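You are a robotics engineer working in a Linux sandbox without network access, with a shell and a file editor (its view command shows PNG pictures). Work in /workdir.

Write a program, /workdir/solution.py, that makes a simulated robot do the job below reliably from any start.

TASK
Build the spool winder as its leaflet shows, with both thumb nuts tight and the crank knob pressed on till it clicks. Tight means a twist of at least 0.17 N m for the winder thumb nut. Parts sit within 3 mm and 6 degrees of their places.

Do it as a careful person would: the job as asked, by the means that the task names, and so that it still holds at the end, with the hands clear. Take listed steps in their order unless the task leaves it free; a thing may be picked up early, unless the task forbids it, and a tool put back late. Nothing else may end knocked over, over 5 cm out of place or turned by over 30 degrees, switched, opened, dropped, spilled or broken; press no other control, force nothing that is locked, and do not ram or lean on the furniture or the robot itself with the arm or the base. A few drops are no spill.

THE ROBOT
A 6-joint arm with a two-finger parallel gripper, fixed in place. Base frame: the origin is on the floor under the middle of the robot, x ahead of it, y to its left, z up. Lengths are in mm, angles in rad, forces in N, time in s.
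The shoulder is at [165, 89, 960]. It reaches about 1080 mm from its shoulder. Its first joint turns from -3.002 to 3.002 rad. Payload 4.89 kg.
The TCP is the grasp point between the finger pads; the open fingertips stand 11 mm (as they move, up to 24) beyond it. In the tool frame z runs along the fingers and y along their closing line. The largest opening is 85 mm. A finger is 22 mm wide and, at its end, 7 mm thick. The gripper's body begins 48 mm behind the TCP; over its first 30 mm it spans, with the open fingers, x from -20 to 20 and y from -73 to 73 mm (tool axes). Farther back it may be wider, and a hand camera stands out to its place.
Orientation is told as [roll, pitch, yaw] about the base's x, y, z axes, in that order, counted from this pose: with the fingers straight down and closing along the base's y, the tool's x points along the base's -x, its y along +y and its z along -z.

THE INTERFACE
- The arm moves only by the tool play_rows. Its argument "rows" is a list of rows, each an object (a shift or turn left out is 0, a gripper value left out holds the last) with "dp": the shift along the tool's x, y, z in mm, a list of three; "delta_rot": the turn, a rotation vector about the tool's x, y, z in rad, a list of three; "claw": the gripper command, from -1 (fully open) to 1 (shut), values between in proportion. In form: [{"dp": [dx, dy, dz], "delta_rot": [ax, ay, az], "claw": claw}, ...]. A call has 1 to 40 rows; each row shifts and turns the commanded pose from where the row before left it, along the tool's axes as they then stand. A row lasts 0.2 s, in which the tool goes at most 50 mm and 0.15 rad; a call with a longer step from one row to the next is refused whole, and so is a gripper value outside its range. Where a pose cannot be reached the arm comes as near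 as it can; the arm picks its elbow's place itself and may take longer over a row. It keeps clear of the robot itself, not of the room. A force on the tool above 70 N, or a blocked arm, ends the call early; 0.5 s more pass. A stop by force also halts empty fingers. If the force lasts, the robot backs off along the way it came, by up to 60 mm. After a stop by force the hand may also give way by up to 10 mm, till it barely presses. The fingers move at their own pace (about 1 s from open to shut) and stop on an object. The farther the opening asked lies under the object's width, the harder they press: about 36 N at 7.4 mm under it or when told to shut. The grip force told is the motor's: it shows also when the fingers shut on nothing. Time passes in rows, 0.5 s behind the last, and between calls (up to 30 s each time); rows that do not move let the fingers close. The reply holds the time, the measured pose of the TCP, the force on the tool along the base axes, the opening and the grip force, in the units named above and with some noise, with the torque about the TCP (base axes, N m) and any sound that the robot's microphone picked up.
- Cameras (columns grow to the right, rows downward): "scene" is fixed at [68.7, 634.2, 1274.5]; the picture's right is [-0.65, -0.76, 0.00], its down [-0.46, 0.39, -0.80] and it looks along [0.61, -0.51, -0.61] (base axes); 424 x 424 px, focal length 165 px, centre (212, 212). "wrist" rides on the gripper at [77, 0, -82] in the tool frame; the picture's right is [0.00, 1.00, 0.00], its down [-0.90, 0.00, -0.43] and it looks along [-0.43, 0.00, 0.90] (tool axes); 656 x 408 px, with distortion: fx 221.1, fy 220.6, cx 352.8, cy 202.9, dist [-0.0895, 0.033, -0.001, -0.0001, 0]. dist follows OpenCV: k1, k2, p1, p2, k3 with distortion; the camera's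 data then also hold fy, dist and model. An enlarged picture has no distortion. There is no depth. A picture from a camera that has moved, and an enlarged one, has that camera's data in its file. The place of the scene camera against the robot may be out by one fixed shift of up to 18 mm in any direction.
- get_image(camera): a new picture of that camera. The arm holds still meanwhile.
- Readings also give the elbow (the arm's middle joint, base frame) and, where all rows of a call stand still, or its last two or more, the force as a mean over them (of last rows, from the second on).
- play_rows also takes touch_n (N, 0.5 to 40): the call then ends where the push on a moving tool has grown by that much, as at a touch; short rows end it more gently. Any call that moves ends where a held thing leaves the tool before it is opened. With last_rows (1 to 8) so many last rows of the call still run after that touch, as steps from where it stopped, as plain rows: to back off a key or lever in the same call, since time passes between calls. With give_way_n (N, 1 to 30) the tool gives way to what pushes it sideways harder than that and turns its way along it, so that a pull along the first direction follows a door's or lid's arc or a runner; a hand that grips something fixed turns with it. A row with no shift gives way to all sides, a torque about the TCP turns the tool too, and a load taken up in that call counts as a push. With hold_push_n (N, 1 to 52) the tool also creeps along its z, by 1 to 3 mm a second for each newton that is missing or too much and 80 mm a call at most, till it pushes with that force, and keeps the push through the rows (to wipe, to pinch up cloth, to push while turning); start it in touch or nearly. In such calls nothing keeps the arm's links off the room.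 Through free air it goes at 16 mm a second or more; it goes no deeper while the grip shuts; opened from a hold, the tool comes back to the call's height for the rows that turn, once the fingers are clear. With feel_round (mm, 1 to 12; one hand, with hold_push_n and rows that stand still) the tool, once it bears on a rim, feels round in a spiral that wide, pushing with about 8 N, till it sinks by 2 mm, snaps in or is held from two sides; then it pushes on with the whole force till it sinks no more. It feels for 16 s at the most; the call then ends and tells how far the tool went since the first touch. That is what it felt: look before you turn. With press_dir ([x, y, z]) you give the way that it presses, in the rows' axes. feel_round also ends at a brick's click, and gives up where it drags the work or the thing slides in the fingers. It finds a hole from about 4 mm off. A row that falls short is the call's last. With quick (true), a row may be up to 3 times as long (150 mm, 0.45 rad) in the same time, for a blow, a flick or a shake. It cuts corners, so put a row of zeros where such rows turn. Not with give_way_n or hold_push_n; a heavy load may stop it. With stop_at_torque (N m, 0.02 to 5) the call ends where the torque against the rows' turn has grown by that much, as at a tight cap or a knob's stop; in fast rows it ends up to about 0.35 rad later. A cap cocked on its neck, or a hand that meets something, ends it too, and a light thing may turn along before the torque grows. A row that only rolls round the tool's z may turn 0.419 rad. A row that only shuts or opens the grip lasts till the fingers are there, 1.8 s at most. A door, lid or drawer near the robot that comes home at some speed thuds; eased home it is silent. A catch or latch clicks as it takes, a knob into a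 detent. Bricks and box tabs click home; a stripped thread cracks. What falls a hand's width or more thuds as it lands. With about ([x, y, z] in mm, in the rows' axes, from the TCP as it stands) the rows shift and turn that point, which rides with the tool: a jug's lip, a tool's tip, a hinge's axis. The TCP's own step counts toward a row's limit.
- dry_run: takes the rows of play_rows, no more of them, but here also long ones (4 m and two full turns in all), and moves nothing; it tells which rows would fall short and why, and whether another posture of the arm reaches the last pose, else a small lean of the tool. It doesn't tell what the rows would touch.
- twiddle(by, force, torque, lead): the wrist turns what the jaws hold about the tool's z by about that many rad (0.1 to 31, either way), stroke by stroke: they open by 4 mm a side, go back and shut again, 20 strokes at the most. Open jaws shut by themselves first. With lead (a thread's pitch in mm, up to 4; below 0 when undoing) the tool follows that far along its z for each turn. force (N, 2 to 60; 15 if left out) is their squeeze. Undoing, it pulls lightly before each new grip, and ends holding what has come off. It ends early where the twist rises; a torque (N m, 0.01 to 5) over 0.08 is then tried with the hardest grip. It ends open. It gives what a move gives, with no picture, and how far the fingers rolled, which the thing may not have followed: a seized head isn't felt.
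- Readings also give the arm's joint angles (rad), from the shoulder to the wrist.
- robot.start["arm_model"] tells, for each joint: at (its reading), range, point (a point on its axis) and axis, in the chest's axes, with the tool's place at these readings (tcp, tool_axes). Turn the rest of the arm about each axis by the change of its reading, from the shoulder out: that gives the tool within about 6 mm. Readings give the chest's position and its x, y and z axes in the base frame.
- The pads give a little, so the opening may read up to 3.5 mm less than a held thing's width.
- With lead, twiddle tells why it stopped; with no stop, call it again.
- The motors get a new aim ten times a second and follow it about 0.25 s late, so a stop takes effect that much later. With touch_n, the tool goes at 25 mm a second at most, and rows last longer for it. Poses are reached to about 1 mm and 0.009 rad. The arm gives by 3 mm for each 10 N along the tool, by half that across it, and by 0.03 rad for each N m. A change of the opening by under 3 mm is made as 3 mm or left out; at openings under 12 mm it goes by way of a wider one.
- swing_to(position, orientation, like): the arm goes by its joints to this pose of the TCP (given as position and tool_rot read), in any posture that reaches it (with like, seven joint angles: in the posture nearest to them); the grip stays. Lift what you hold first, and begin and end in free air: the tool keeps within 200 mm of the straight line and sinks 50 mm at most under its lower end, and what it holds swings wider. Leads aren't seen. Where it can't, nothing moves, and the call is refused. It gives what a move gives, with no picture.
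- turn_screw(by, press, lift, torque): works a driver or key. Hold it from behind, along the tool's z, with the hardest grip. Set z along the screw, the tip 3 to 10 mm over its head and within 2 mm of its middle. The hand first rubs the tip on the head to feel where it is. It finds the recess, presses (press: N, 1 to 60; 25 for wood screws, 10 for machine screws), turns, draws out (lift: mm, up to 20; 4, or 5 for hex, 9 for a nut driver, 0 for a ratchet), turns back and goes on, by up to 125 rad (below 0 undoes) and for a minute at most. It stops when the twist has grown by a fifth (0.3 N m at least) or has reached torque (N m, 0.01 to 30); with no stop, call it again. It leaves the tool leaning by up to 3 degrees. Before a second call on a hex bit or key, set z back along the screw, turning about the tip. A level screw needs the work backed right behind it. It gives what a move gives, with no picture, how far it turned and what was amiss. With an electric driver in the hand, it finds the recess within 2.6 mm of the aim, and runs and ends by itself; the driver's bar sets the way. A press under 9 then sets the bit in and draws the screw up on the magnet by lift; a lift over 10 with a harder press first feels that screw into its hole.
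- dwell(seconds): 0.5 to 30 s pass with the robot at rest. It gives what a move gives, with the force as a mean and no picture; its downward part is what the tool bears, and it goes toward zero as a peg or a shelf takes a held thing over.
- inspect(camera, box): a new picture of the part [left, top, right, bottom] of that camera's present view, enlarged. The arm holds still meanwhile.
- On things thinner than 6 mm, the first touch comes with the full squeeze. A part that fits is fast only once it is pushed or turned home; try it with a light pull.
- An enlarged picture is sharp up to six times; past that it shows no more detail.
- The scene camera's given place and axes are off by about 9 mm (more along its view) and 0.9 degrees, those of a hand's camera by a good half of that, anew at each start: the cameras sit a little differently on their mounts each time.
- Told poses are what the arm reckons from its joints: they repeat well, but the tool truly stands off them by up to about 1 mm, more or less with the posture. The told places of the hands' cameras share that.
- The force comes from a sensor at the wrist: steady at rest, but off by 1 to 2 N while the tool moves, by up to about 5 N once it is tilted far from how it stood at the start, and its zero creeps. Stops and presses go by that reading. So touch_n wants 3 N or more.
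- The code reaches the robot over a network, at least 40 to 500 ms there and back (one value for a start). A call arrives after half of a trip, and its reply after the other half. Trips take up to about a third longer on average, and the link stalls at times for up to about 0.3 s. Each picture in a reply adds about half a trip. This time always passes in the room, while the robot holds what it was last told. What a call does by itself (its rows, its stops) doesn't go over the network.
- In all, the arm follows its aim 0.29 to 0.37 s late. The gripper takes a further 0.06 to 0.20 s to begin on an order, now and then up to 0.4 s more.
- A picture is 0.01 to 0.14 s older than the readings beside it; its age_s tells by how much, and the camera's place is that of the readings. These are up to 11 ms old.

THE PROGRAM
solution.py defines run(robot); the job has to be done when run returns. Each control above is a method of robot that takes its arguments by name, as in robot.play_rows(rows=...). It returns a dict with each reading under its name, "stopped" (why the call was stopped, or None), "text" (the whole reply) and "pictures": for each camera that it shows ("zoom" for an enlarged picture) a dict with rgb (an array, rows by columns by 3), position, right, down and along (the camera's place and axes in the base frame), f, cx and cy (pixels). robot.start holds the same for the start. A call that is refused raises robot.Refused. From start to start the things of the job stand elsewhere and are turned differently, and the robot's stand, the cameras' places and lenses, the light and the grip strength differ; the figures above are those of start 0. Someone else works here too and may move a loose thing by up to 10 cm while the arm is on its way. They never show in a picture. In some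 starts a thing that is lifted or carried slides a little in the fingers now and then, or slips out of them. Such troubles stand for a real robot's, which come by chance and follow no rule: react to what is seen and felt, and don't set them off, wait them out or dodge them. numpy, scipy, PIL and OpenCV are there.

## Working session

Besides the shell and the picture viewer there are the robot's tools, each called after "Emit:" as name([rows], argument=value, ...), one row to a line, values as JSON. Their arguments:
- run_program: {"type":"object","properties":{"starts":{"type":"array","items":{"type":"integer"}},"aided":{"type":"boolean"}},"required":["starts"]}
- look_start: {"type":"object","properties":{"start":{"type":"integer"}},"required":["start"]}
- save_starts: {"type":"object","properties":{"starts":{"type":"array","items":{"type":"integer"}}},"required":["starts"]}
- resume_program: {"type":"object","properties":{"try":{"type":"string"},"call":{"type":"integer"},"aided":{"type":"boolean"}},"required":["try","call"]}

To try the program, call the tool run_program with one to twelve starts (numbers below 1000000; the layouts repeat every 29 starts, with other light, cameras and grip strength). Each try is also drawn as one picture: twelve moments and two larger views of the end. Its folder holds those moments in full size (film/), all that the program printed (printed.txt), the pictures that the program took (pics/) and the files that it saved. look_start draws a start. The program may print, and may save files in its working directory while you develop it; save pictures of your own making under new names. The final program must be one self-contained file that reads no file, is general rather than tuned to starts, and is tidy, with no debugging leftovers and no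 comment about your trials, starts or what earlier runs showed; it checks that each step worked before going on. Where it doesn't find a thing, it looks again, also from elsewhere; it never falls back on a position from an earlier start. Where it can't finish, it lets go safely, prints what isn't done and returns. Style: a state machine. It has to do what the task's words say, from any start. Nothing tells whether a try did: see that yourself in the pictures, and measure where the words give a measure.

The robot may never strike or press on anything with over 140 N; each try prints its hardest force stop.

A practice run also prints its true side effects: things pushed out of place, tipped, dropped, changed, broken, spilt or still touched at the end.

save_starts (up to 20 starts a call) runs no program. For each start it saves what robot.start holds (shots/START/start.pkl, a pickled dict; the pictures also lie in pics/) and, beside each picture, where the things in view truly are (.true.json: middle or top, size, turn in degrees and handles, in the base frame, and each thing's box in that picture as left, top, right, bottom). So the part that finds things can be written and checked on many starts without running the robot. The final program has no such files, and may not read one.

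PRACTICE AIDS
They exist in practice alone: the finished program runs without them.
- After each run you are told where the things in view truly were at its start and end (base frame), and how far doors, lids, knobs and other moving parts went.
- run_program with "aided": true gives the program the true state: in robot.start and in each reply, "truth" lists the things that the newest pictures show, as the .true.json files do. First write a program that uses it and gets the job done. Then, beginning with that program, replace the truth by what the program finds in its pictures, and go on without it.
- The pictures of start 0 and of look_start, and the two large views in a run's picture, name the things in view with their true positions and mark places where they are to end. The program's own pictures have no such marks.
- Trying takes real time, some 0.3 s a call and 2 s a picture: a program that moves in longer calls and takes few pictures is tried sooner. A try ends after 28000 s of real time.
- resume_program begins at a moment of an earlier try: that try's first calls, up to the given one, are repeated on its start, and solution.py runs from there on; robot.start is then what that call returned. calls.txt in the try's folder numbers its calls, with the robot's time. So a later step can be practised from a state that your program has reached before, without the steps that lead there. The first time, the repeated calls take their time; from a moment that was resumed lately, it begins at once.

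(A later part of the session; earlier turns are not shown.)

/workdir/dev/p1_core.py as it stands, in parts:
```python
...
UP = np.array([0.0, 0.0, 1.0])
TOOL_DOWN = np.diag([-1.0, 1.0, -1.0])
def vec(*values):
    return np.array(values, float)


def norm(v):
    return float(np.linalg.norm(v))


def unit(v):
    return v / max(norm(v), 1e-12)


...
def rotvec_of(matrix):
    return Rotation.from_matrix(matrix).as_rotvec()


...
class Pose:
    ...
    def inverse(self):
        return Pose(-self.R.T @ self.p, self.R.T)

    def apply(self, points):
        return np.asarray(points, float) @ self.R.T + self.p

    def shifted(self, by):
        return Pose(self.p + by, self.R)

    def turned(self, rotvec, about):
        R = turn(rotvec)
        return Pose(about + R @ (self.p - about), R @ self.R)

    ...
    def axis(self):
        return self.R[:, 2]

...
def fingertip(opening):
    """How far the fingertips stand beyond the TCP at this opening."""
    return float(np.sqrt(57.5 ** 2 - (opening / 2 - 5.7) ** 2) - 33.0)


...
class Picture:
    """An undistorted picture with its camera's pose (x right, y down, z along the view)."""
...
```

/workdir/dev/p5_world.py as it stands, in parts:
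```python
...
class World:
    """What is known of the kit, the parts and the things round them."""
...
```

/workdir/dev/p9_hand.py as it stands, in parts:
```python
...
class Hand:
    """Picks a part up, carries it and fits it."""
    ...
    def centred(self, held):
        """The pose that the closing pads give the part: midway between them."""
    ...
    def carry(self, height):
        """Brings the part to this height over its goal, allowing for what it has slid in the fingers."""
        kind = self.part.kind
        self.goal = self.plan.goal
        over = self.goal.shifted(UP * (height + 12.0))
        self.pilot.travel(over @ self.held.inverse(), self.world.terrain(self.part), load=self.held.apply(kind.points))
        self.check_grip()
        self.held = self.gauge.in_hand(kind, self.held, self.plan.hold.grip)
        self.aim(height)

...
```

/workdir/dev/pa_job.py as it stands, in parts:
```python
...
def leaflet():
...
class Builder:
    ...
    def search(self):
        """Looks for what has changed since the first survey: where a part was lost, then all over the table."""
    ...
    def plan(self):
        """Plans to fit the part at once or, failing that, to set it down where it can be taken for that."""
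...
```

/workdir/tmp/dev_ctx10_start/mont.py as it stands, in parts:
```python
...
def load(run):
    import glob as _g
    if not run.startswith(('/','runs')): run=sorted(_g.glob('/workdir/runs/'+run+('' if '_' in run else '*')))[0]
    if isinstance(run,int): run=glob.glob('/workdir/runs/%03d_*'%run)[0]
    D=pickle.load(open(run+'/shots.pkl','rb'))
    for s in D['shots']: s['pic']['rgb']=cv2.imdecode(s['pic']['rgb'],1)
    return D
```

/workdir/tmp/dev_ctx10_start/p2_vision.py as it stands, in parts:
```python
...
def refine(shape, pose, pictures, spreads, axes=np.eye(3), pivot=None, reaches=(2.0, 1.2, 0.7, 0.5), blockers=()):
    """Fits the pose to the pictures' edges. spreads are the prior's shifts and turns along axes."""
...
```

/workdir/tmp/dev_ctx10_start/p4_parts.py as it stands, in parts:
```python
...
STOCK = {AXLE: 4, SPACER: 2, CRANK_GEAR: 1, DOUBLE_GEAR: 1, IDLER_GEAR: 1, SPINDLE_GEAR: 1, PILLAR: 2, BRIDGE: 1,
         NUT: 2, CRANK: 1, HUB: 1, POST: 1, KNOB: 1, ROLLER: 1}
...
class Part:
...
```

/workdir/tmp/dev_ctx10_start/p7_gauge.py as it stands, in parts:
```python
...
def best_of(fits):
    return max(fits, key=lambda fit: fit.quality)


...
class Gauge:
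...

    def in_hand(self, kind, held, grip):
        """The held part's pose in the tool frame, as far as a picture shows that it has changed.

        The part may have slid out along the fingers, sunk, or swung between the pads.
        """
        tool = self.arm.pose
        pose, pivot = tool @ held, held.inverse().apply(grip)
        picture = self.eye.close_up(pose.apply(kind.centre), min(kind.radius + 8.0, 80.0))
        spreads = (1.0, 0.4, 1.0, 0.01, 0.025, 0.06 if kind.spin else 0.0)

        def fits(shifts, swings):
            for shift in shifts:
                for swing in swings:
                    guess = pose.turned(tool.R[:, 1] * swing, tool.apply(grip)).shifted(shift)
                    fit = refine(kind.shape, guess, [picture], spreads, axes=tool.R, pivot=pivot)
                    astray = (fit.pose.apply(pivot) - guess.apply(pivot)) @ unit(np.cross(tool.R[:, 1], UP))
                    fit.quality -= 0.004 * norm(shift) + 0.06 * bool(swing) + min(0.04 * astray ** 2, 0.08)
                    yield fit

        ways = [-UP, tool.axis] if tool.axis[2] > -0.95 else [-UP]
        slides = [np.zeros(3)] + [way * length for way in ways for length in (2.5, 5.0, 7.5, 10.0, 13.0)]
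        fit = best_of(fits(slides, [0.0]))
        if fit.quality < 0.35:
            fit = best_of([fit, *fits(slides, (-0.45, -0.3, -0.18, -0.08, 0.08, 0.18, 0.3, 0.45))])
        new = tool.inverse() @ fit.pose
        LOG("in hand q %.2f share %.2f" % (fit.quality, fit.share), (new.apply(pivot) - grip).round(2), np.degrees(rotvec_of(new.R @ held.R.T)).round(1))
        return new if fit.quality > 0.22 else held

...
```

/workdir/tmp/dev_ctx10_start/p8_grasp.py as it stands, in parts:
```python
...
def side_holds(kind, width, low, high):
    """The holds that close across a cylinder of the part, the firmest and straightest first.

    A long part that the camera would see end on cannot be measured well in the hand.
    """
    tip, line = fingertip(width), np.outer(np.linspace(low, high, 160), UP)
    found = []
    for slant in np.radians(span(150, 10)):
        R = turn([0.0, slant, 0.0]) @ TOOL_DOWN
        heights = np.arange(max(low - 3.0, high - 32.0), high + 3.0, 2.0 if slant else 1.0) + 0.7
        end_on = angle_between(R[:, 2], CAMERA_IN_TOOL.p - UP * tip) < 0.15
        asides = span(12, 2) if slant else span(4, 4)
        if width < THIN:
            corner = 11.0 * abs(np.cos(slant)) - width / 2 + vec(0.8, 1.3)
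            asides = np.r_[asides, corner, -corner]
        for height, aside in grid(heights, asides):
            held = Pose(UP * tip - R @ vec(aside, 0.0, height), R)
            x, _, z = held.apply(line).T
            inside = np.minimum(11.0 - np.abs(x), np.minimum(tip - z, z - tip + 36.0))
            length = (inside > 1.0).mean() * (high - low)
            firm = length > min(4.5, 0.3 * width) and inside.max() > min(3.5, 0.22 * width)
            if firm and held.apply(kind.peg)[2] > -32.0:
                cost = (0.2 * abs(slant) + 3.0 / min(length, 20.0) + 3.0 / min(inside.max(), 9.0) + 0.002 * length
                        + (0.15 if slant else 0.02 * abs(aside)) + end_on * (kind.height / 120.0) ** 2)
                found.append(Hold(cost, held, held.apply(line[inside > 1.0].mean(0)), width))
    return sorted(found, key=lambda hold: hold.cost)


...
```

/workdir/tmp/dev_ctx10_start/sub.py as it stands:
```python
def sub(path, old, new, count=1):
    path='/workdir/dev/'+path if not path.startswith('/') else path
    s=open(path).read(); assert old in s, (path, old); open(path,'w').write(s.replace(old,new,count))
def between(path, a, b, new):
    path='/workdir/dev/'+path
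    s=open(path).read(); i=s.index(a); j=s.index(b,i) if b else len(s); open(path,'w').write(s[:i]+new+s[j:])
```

View /workdir/tmp/m.png

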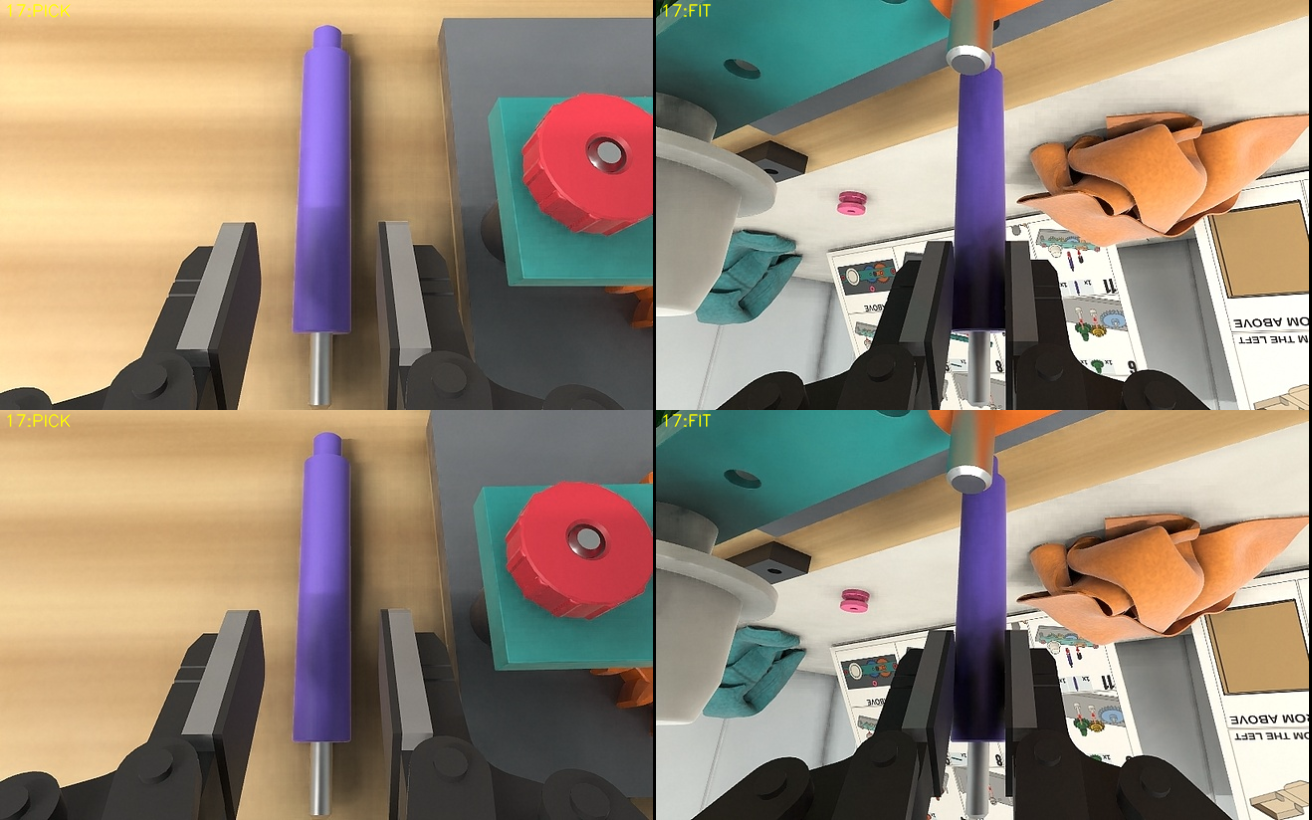

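```bash
cd /workdir && grep -n "^def refine" -A48 dev/p2_vision.py; grep -n "^def judge" -A22 dev/p2_vision.py; cut -c1-220 dev/inhand_data.py | head -30
```

```text
302:def refine(shape, pose, pictures, spreads, axes=np.eye(3), pivot=None, reaches=(2.0, 1.2, 0.7, 0.5), blockers=()):
303-    """Fits the pose to the pictures' edges. spreads are the prior's shifts and turns along axes."""
304-    pivot = pose.p if pivot is None else pose.apply(pivot)
305-
306-    def moved(x):
307-        return pose.turned(axes @ x[3:], pivot).shifted(axes @ x[:3])
308-
309-    x = np.zeros(6)
310-    for reach in reaches:
311-        views = [Edges(shape, moved(x), picture, blockers).match(reach) for picture in pictures]
312-        weights = np.concatenate([v.weights for v in views])
313-        if weights.sum() < 3:
314-            break
315-        x = solve_robustly(lambda y: np.concatenate([v.misses(moved(y)) for v in views]),
316-                           weights, np.array(spreads, float), 0.3 * reach, x)
317-    return judge(shape, moved(x), pictures, blockers)
318-
319-
320-class EdgeMaps:
321-    """Coarse maps of edge evidence by kind and direction, for searching a picture quickly."""
322-
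323-    RESOLUTION = 2.0
324-
325-    def __init__(self, picture, colour, point):
326-        self.picture = picture
327-        self.zoom = min(1.0, self.RESOLUTION / picture.scale_at(point))
328-        small = cv2.resize(picture.smooth, None, fx=self.zoom, fy=self.zoom, interpolation=cv2.INTER_AREA)
329-        dx, dy = (cv2.Sobel(small, cv2.CV_32F, *order, scale=1 / 8) for order in ((1, 0), (0, 1)))
330-        whole = np.sqrt((dx ** 2 + dy ** 2).mean(-1))
331-        like = likeness(small, colour).astype(np.float32)
332-        self.maps = np.zeros((3, DIRECTIONS) + whole.shape, np.uint8)
333-        for k in range(DIRECTIONS):
334-            c, s = heading(2 * np.pi * k / DIRECTIONS)[:2]
335-            slope = c * dx + s * dy
336-            size = np.sqrt((slope ** 2).mean(-1))
337-            strength = size / (size + 3.0) * (size / (whole + 1e-6)) ** 4
338-            inside, outside = (cv2.warpAffine(like, np.array([[1, 0, side * c], [0, 1, side * s]]), like.shape[::-1],
339-                                              borderMode=cv2.BORDER_REPLICATE) for side in (1.5, -1.5))
340-            gate = outline_gate(inside, outside, colour)
341-            for kind, evidence in ((OUTLINE, gate * strength), (CREASE, 0.6 * strength),
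342-                                   (HOLE, strength * (slope.mean(-1) > 0))):
343-                spread = cv2.GaussianBlur(cv2.dilate(evidence.astype(np.float32), np.ones((3, 3))), (0, 0), 1.0)
344-                self.maps[kind, k] = cv2.convertScaleAbs(spread, alpha=255.0)
345-
346-    def scores(self, edges, pose, shifts):
347-        """Summed evidence for the edges with the pose shifted by each of the shifts."""
348-        centre = pose.apply(edges.points.mean(0))
349-        moves = np.rint((self.picture.project(centre + shifts) - self.picture.project(centre)) * self.zoom).astype(int)
350-        low, size = moves.min(0), np.ptp(moves, axis=0) + 1
291:def judge(shape, pose, pictures, blockers=()):
292-    """The share of the shape's edges that the pictures confirm at this pose."""
293-    views = [Edges(shape, pose, picture, blockers).match(0.5) for picture in pictures]
294-    total = 0.0
295-    for view in views:
296-        found = np.bincount(view.sides, view.weights / (1 + (view.offsets / max(0.3 * view.scale, 1.0)) ** 2), 4)
297-        total += agreement(found[:, None], view.possible)[0]
298-    possible = sum(view.possible.sum() for view in views) + 5.0
299-    return Fit(pose, total / possible, float(np.mean([view.share for view in views])))
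300-
301-
302-def refine(shape, pose, pictures, spreads, axes=np.eye(3), pivot=None, reaches=(2.0, 1.2, 0.7, 0.5), blockers=()):
303-    """Fits the pose to the pictures' edges. spreads are the prior's shifts and turns along axes."""
304-    pivot = pose.p if pivot is None else pose.apply(pivot)
305-
306-    def moved(x):
307-        return pose.turned(axes @ x[3:], pivot).shifted(axes @ x[:3])
308-
309-    x = np.zeros(6)
310-    for reach in reaches:
311-        views = [Edges(shape, moved(x), picture, blockers).match(reach) for picture in pictures]
312-        weights = np.concatenate([v.weights for v in views])
313-        if weights.sum() < 3:
exec(open('/workdir/dev/ov.py').read())
import re,pickle
def tool_of(c):
    v=lambda k:np.array(eval(re.search(k+r': (.*)',c[5]).group(1)))
    return Pose(v('position'),Rotation.from_euler('xyz',v('tool_rot')).as_matrix()@TOOL_DOWN)
op=lambda c:float(re.search(r'opening: ([\d.]+)',c[5]).group(1))
out=[]
for run in sorted(glob.glob('/workdir/runs/02[24]_*')):
    run=run.split('/')[-1]; D=load(run); S=D['states']; calls={c[0]:c for c in D['calls']}; m=Pose(*D['m'])
    steps=leaflet()
    for i,(tag,n,parts) in enumerate(S):
        if not tag.endswith(':FIT') or i+2>=len(S): continue
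        kind=steps[int(tag.split(':')[0])].kind
        if not S[i+1][0].endswith('CHECK') or not S[i+2][0].endswith('NEXT_STEP'): continue
        n1=S[i+1][1]; grip=tool_of(calls[n-1])
        j=min((k for k,p in enumerate(parts) if p[0]==kind.name and not p[3]),key=lambda k:norm(parts[k][1]-grip.p))
        held=grip.inverse()@Pose(*parts[j][1:3]); tip=fingertip(kind.width)
        line=np.outer(np.linspace(*kind.zone,80),UP); x,_,z=held.apply(line).T
        inside=np.minimum(11-np.abs(x),np.minimum(tip-z,z-tip+36)); g=held.apply(line[inside>min(1.0,inside.max()-.1)].mean(0))*vec(1,0,1)
        class H: pass
        h=H(); h.plan=H(); h.plan.hold=H(); h.plan.hold.slant=0; h.plan.hold.grip=g; h.part=H(); h.part.kind=kind
        held=Hand.centred(h,held)
        shot=[s for s in D['shots'] if n<s['call']<=n1][0]
        rel=tool_of(calls[n1-2]); true=Pose(*S[i+2][2][j][1:3]); belief=Pose(*S[i+1][2][j][1:3])
        tl=tool_of(calls[shot['call']-1]); out.append(dict(tool=(tl.p,tl.R),run=run,tag=tag,kind=kind.name,held=(held.p,held.R),grip=g,shot=dict(pic=shot['pic'],op=shot['op']),m=D['m'],gains=D['gains'],rel=(rel.p,rel.R),
pickle.dump(out,open('/workdir/tmp/inhand.pkl','wb')); print(len(out))
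```

```bash
cd /workdir && cat > dev/inhand2.py <<'EOF'
# collects the in-hand calls of the dev runs that have logs, for comparing variants of in_hand
exec(open('/workdir/dev/ov.py').read())
import re,pickle
def tool_of(c):
    v=lambda k:np.array(eval(re.search(k+r': (.*)',c[5]).group(1)))
    return Pose(v('position'),Rotation.from_euler('xyz',v('tool_rot')).as_matrix()@TOOL_DOWN)
out=[]
for run in sorted(glob.glob('/workdir/runs/0[2-5]*')):
    if not glob.glob(run+'/log.txt') or not glob.glob(run+'/shots.pkl'): continue
    D=pickle.load(open(run+'/shots.pkl','rb'))
    if 'calls' not in D or not D.get('kit'): continue
    S=D['states']; calls={c[0]:c for c in D['calls']}; steps=leaflet()
    for i,(tag,n,parts) in enumerate(S):
        if not tag.endswith(':FIT') or i+1>=len(S) or n-1 not in calls: continue
        kind=steps[int(tag.split(':')[0])].kind
        n1=S[i+1][1]; grip=tool_of(calls[n-1])
        c=[k for k,p in enumerate(parts) if p[0]==kind.name and not p[3]]
        shots=[s for s in D['shots'] if n<s['call']<=n1]
        if not c or not shots or shots[0]['call']-1 not in calls: continue
        j=min(c,key=lambda k:norm(parts[k][1]-grip.p))
        held=grip.inverse()@Pose(*parts[j][1:3]); tip=fingertip(kind.width)
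        line=np.outer(np.linspace(*kind.zone,80),UP); x,_,z=held.apply(line).T
        inside=np.minimum(11-np.abs(x),np.minimum(tip-z,z-tip+36)); g=held.apply(line[inside>min(1.0,inside.max()-.1)].mean(0))*vec(1,0,1)
        class H: pass
        h=H(); h.plan=H(); h.plan.hold=H(); h.plan.hold.by_ends=False; h.plan.hold.grip=g; h.part=H(); h.part.kind=kind
        held=Hand.centred(h,held); shot=shots[0]; tl=tool_of(calls[shot['call']-1])
        ok=i+2<len(S) and S[i+1][0].endswith('CHECK') and S[i+2][0].endswith('NEXT_STEP')
        out.append(dict(tool=(tl.p,tl.R),run=run.split('/')[-1],tag=tag,kind=kind.name,held=(held.p,held.R),grip=g,shot=dict(pic=shot['pic'],op=shot['op']),m=D['m'],gains=D['gains'],kit=D['kit'],parts=[p for k,p in enumerate(parts) if k!=j],ok=ok,calls=n1-n))
pickle.dump(out,open('/workdir/tmp/inhand2.pkl','wb')); print(len(out))
from collections import Counter; print(Counter(o['kind'] for o in out))
EOF
python3 dev/inhand2.py; nproc
```

```text
1285
Counter({'axle': 290, 'spacer': 130, 'pillar': 126, 'thumb nut': 119, 'crank': 71, 'idler gear': 69, 'spindle gear': 66, 'crank gear': 65, 'double gear': 65, 'bridge': 64, 'guide post': 63, 'spool hub': 59, 'crank knob': 50, 'guide roller': 48})
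2
```

```bash
cd /workdir && cat > dev/inhand3.py <<'EOF'
exec(open('/workdir/dev/ov.py').read())
from multiprocessing import Pool
data=pickle.load(open('/workdir/tmp/inhand2.pkl','rb')); K={k.name:k for k in STOCK}
def variant(o, block, lateral):
    kind=K[o['kind']]; held=Pose(*o['held']); grip=o['grip']; tool=Pose(*o['tool'])
    d=dict(o['shot']['pic']); d['rgb']=cv2.imdecode(d['rgb'],1); picture=Picture(d,Pose(*o['m']),o['gains'],o['shot']['op'])
    w=World(None,Pose(*o['kit'])); w.parts=[Part(K[n],Pose(p,R),pl) for n,p,R,pl in o['parts']]
    pose,pivot=tool@held,held.inverse().apply(grip)
    blockers=w.blockers(pose.apply(kind.centre)) if block else ()
    spreads=(1.0,0.4,1.0,0.01,0.025,0.06 if kind.spin else 0.0)
    def fits(shifts,swings):
        for shift in shifts:
            for swing in swings:
                guess=pose.turned(tool.R[:,1]*swing,tool.apply(grip)).shifted(shift)
                fit=refine(kind.shape,guess,[picture],spreads,axes=tool.R,pivot=pivot,blockers=blockers)
                astray=(fit.pose.apply(pivot)-guess.apply(pivot))@unit(np.cross(tool.R[:,1],UP))
                fit.quality-=0.004*norm(shift)+0.06*bool(swing)+min(0.04*astray**2,0.08)
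                yield fit
    ways=[-UP,tool.axis] if tool.axis[2]>-0.95 else [-UP]
    slides=[np.zeros(3)]+[way*l for way in ways for l in (2.5,5.0,7.5,10.0,13.0)]
    fit=best_of(fits(slides+[tool.R[:,1]*s for s in (-1.0,1.0) if lateral],[0.0]))
    sw=fit.quality<0.35
    if sw: fit=best_of([fit,*fits(slides,(-0.45,-0.3,-0.18,-0.08,0.08,0.18,0.3,0.45))])
    new=tool.inverse()@fit.pose
    return fit.quality,sw,(fit.pose.p-pose.p),np.degrees(rotvec_of(new.R@held.R.T))
def job(i):
    o=data[i]; return i,variant(o,0,0),variant(o,1,1)
if __name__=='__main__':
    idx=[i for i,o in enumerate(data) if o['kind'] in('guide post',) or (i%5==0 and int(o['run'][:3])>=26)]
    with Pool(2) as p: res=p.map(job,idx,4)
    pickle.dump(res,open('/workdir/tmp/inhand3.pkl','wb'))
    print(len(res),'swing stage',sum(a[1] for _,a,b in res),sum(b[1] for _,a,b in res),'mean q',np.mean([a[0] for _,a,b in res]),np.mean([b[0] for _,a,b in res]))
    for i,a,b in res:
        o=data[i]
        if norm((a[2]-b[2])[:2])>0.7 or a[1] or b[1]:
            print(o['run'],o['kind'],'ok' if o['ok'] else 'BAD',o['calls'],'slant %.0f'%np.degrees(np.arctan2(-o['held'][1][0,2],-o['held'][1][2,2])),'| q %.2f'%a[0],a[2].round(1),'%.1f'%a[3][1],'| q %.2f'%b[0],b[2].round(1),'%.1f'%b[3][1])
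EOF
time OMP_NUM_THREADS=1 python3 dev/inhand3.py 2>&1 | tail -45
```

```text
198 swing stage 4 2 mean q 0.5492214098998972 0.5623953889515989
022_start4 guide post ok 10 slant -60 | q 0.25 [-1.3 -0.7  0.3] 0.2 | q 0.50 [-1.3 -1.  -0.4] -0.3
025_start3 guide post BAD 11 slant -40 | q 0.39 [-8.7 -1.9 -0.9] 4.3 | q 0.39 [-8.7 -1.9 -0.9] 4.3
028_start3 guide post BAD 79 slant -40 | q 0.40 [-9.  -2.3 -3.6] 4.2 | q 0.40 [-9.  -2.3 -3.6] 4.2
054_start61 guide post BAD 73 slant 40 | q 0.32 [-5.2 -3.2 -0.6] 3.4 | q 0.67 [ 0.8 -2.1 -0.7] -0.1
real	0m20.599s
user	0m39.348s
sys	0m0.134s
```

```bash
cd /workdir && python3 - <<'EOF'
exec(open('/workdir/dev/ov.py').read())
import json
from PIL import Image
for k in (865,873,921,928):
    d=json.load(open('runs/053_start61/pics/%d_zoom.json'%k)); d['rgb']=np.zeros((408,656,3)); p=Picture(d,Pose(np.zeros(3),np.eye(3)),np.ones(3),20)
    print(k,np.degrees(np.pi-p.tool.tilt).round(),p.tool.R[:,0].round(2),p.tool.p.round(1))
res=pickle.load(open('tmp/inhand3.pkl','rb')); data=pickle.load(open('tmp/inhand2.pkl','rb'))
for i,a,b in res:
    o=data[i]; s=np.degrees(np.arctan2(-o['held'][1][0,2],-o['held'][1][2,2]))
    if o['kind']=='guide post' and abs(s)>5: print(o['run'],o['ok'],o['calls'],'%.0f'%s,'q %.2f'%b[0],b[2].round(1),b[3].round(1))
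EOF
```

```text
865 40.0 [-0.54 -0.54 -0.64] [431.4 353.2 802.5]
873 50.0 [-0.62 -0.17  0.76] [642.3 290.6 883. ]
921 28.0 [-0.87  0.14 -0.47] [629.1 426.3 797.9]
928 60.0 [-0.49  0.13  0.86] [643.  279.8 858.3]
021_start1 True 9 10 q 0.60 [-0.1  0.1 -0.7] [-0.1  0.2  0. ]
021_start2 True 11 10 q 0.55 [ 0.1  1.2 -1.2] [-0.5  0.   0. ]
022_start1 True 10 10 q 0.61 [ 0.1  0.5 -0.4] [-0.2  0.1  0. ]
022_start2 True 9 10 q 0.54 [ 0.5 -0.2 -0.1] [ 0.6 -0.1  0. ]
022_start3 True 11 40 q 0.65 [-0.4 -0.  -0.5] [-0.3  0.6 -0. ]
022_start4 True 10 -60 q 0.50 [-1.3 -1.  -0.4] [-0.2 -0.3  0. ]
022_start6 True 9 20 q 0.60 [ 0.5  0.1 -0.3] [-0.6 -0.3 -0. ]
024_start12 True 9 20 q 0.58 [ 0.6  0.1 -0.4] [-0.3 -0.2 -0. ]
024_start15 True 10 10 q 0.61 [ 0.3 -0.3 -0.2] [-0.3 -0.2 -0. ]
024_start5 True 11 20 q 0.57 [0.5 0.3 0.3] [-0.7 -0.3  0. ]
024_start6 True 11 20 q 0.59 [ 0.4 -0.9 -0. ] [ 0.  -0.4  0. ]
024_start7 True 11 30 q 0.62 [0.4 0.5 0.1] [ 0.2 -0.4  0. ]
024_start8 True 9 20 q 0.59 [ 0.   0.7 -0.1] [ 0.4 -0.2  0. ]
024_start9 True 9 10 q 0.60 [ 0.2 -0.4 -0.5] [ 0.1 -0.1 -0. ]
025_start10 True 9 -60 q 0.47 [ 0.1  0.4 -0.2] [ 0.9 -0.4  0. ]
025_start3 False 11 -40 q 0.39 [-8.7 -1.9 -0.9] [0.1 4.3 0. ]
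025_start3 False 9 40 q 0.64 [ 0.2  1.6 -0.6] [-0.8 -0.   0. ]
025_start3 True 11 40 q 0.61 [ 1.1  1.  -0.3] [-0.5 -0.1 -0. ]
026_start3 True 11 -60 q 0.44 [-1.8 -0.  -2.1] [ 0.5 -0.5  0. ]
026_start7 False 9 40 q 0.43 [-0.7  1.4  0.1] [-0.8 -0.2 -0. ]
026_start7 False 84 -20 q 0.39 [-0.7  0.2  0. ] [-0.4  0.6  0. ]
026_start7 False 72 30 q 0.58 [-0.4  0.3 -0.3] [-0.1 -0.1  0. ]
027_start10 True 27 -40 q 0.56 [-0.2 -2.1  0.4] [0.3 1.1 0. ]
027_start12 True 9 20 q 0.59 [ 0.7 -0.3 -0. ] [-0.1 -0.  -0. ]
027_start17 True 11 10 q 0.61 [0.5 0.3 0.4] [ 0.2 -0.3 -0. ]
027_start7 True 10 60 q 0.64 [-1.1 -0.1 -0.9] [-0.7  0.5  0. ]
027_start8 True 9 -60 q 0.49 [-1.  -0.4 -2.7] [-0.5 -0.1  0. ]
028_start10 True 9 30 q 0.61 [-0.1  1.5  0.2] [-0.3 -0.3  0. ]
028_start16 True 11 10 q 0.55 [ 0.5  0.  -0.2] [ 0.7 -0.3  0. ]
028_start17 True 11 10 q 0.61 [ 0.3 -0.5  0.3] [ 0.6 -0.  -0. ]
028_start19 True 10 20 q 0.57 [0.7 0.4 0.1] [-0.2 -0.1 -0. ]
028_start29 True 21 -40 q 0.58 [-0.   0.4  0.6] [ 0.2 -0.5 -0. ]
028_start3 False 79 -40 q 0.50 [-5.2 -1.4 -4.2] [ 0.3  1.6 -0. ]
028_start3 False 79 -40 q 0.40 [-9.  -2.3 -3.6] [0.5 4.2 0. ]
028_start30 True 9 10 q 0.59 [ 0.1 -0.8 -0.6] [-0.2  0.1 -0. ]
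028_start31 True 9 10 q 0.59 [ 0.4  0.5 -0.1] [-0.2 -0.3 -0. ]
028_start32 True 9 -50 q 0.36 [-0.4 -0.5 -0. ] [-0.1  0.  -0. ]
028_start33 True 21 -40 q 0.57 [-0.8 -0.6 -2.1] [-0.1  0.4 -0. ]
028_start34 True 11 20 q 0.60 [-0.   0.  -0.4] [-0.6  0.1 -0. ]
029_start35 True 10 -40 q 0.45 [-0.3 -1.1  0.3] [ 0.4 -0.2  0. ]
032_start35 True 9 -50 q 0.43 [-1.3 -0.1 -1.6] [-0.1 -0.3  0. ]
033_start37 True 9 21 q 0.59 [0.8 0.  0.1] [ 0.2 -0.4 -0. ]
033_start38 True 9 10 q 0.57 [ 0.1  0.2 -0.1] [-0.4  0.1  0. ]
033_start39 True 9 30 q 0.59 [ 0.6 -0.6  0.4] [-0.3  0.3 -0. ]
033_start41 True 9 20 q 0.62 [ 0.5  0.4 -2.7] [-0.1 -0.6 -0. ]
033_start44 True 9 10 q 0.61 [-0.1 -0.7  0.1] [-0. -0. -0.]
033_start45 True 11 10 q 0.59 [ 0.2  0.2 -0.5] [ 0.1  0.  -0. ]
033_start46 True 10 10 q 0.58 [-0.1  0.1 -0.3] [-0.4  0.2  0. ]
039_start28 True 9 10 q 0.60 [0.3 0.3 0. ] [-0.1 -0.2  0. ]
039_start36 True 9 30 q 0.55 [0.  1.6 0.2] [ 0.1 -0.7  0. ]
054_start61 False 73 40 q 0.67 [ 0.8 -2.1 -0.7] [ 0.7 -0.1 -0. ]
054_start61 True 9 40 q 0.73 [ 0.1 -0.7  0. ] [-0.3 -0.2 -0. ]
```

```bash
cd /workdir && cat > /tmp/e.py <<'EOF'
import sys; sys.path.insert(0,'/workdir/dev')
from sub import *
sub('p8_grasp.py','CAMERA_IN_TOOL.p - UP * tip) < 0.15','CAMERA_IN_TOOL.p - UP * tip) < max(0.15, kind.height / 380.0)')
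sub('p7_gauge.py','def in_hand(self, kind, held, grip):','def in_hand(self, part, held, grip):')
sub('p7_gauge.py','''        tool = self.arm.pose
        pose, pivot = tool @ held, held.inverse().apply(grip)
''','''        kind, tool = part.kind, self.arm.pose
        pose, pivot = tool @ held, held.inverse().apply(grip)
        blockers = self.world.blockers(pose.apply(kind.centre), part)
''')
sub('p7_gauge.py','spreads, axes=tool.R, pivot=pivot)','spreads, axes=tool.R, pivot=pivot, blockers=blockers)')
sub('p7_gauge.py','fit = best_of(fits(slides, [0.0]))','fit = best_of(fits(slides + [tool.R[:, 1], -tool.R[:, 1]], [0.0]))')
sub('p9_hand.py','self.gauge.in_hand(kind, self.held','self.gauge.in_hand(self.part, self.held')
EOF
python3 /tmp/e.py && grep -n "in_hand" dev/p*.py && python3 dev/final.py && cp solution.py tmp/final_055.py
```

```text
dev/p7_gauge.py:136:    def in_hand(self, part, held, grip):
dev/p9_hand.py:68:        self.held = self.gauge.in_hand(self.part, self.held, self.plan.hold.grip)
2611 lines; 0 over 120
```

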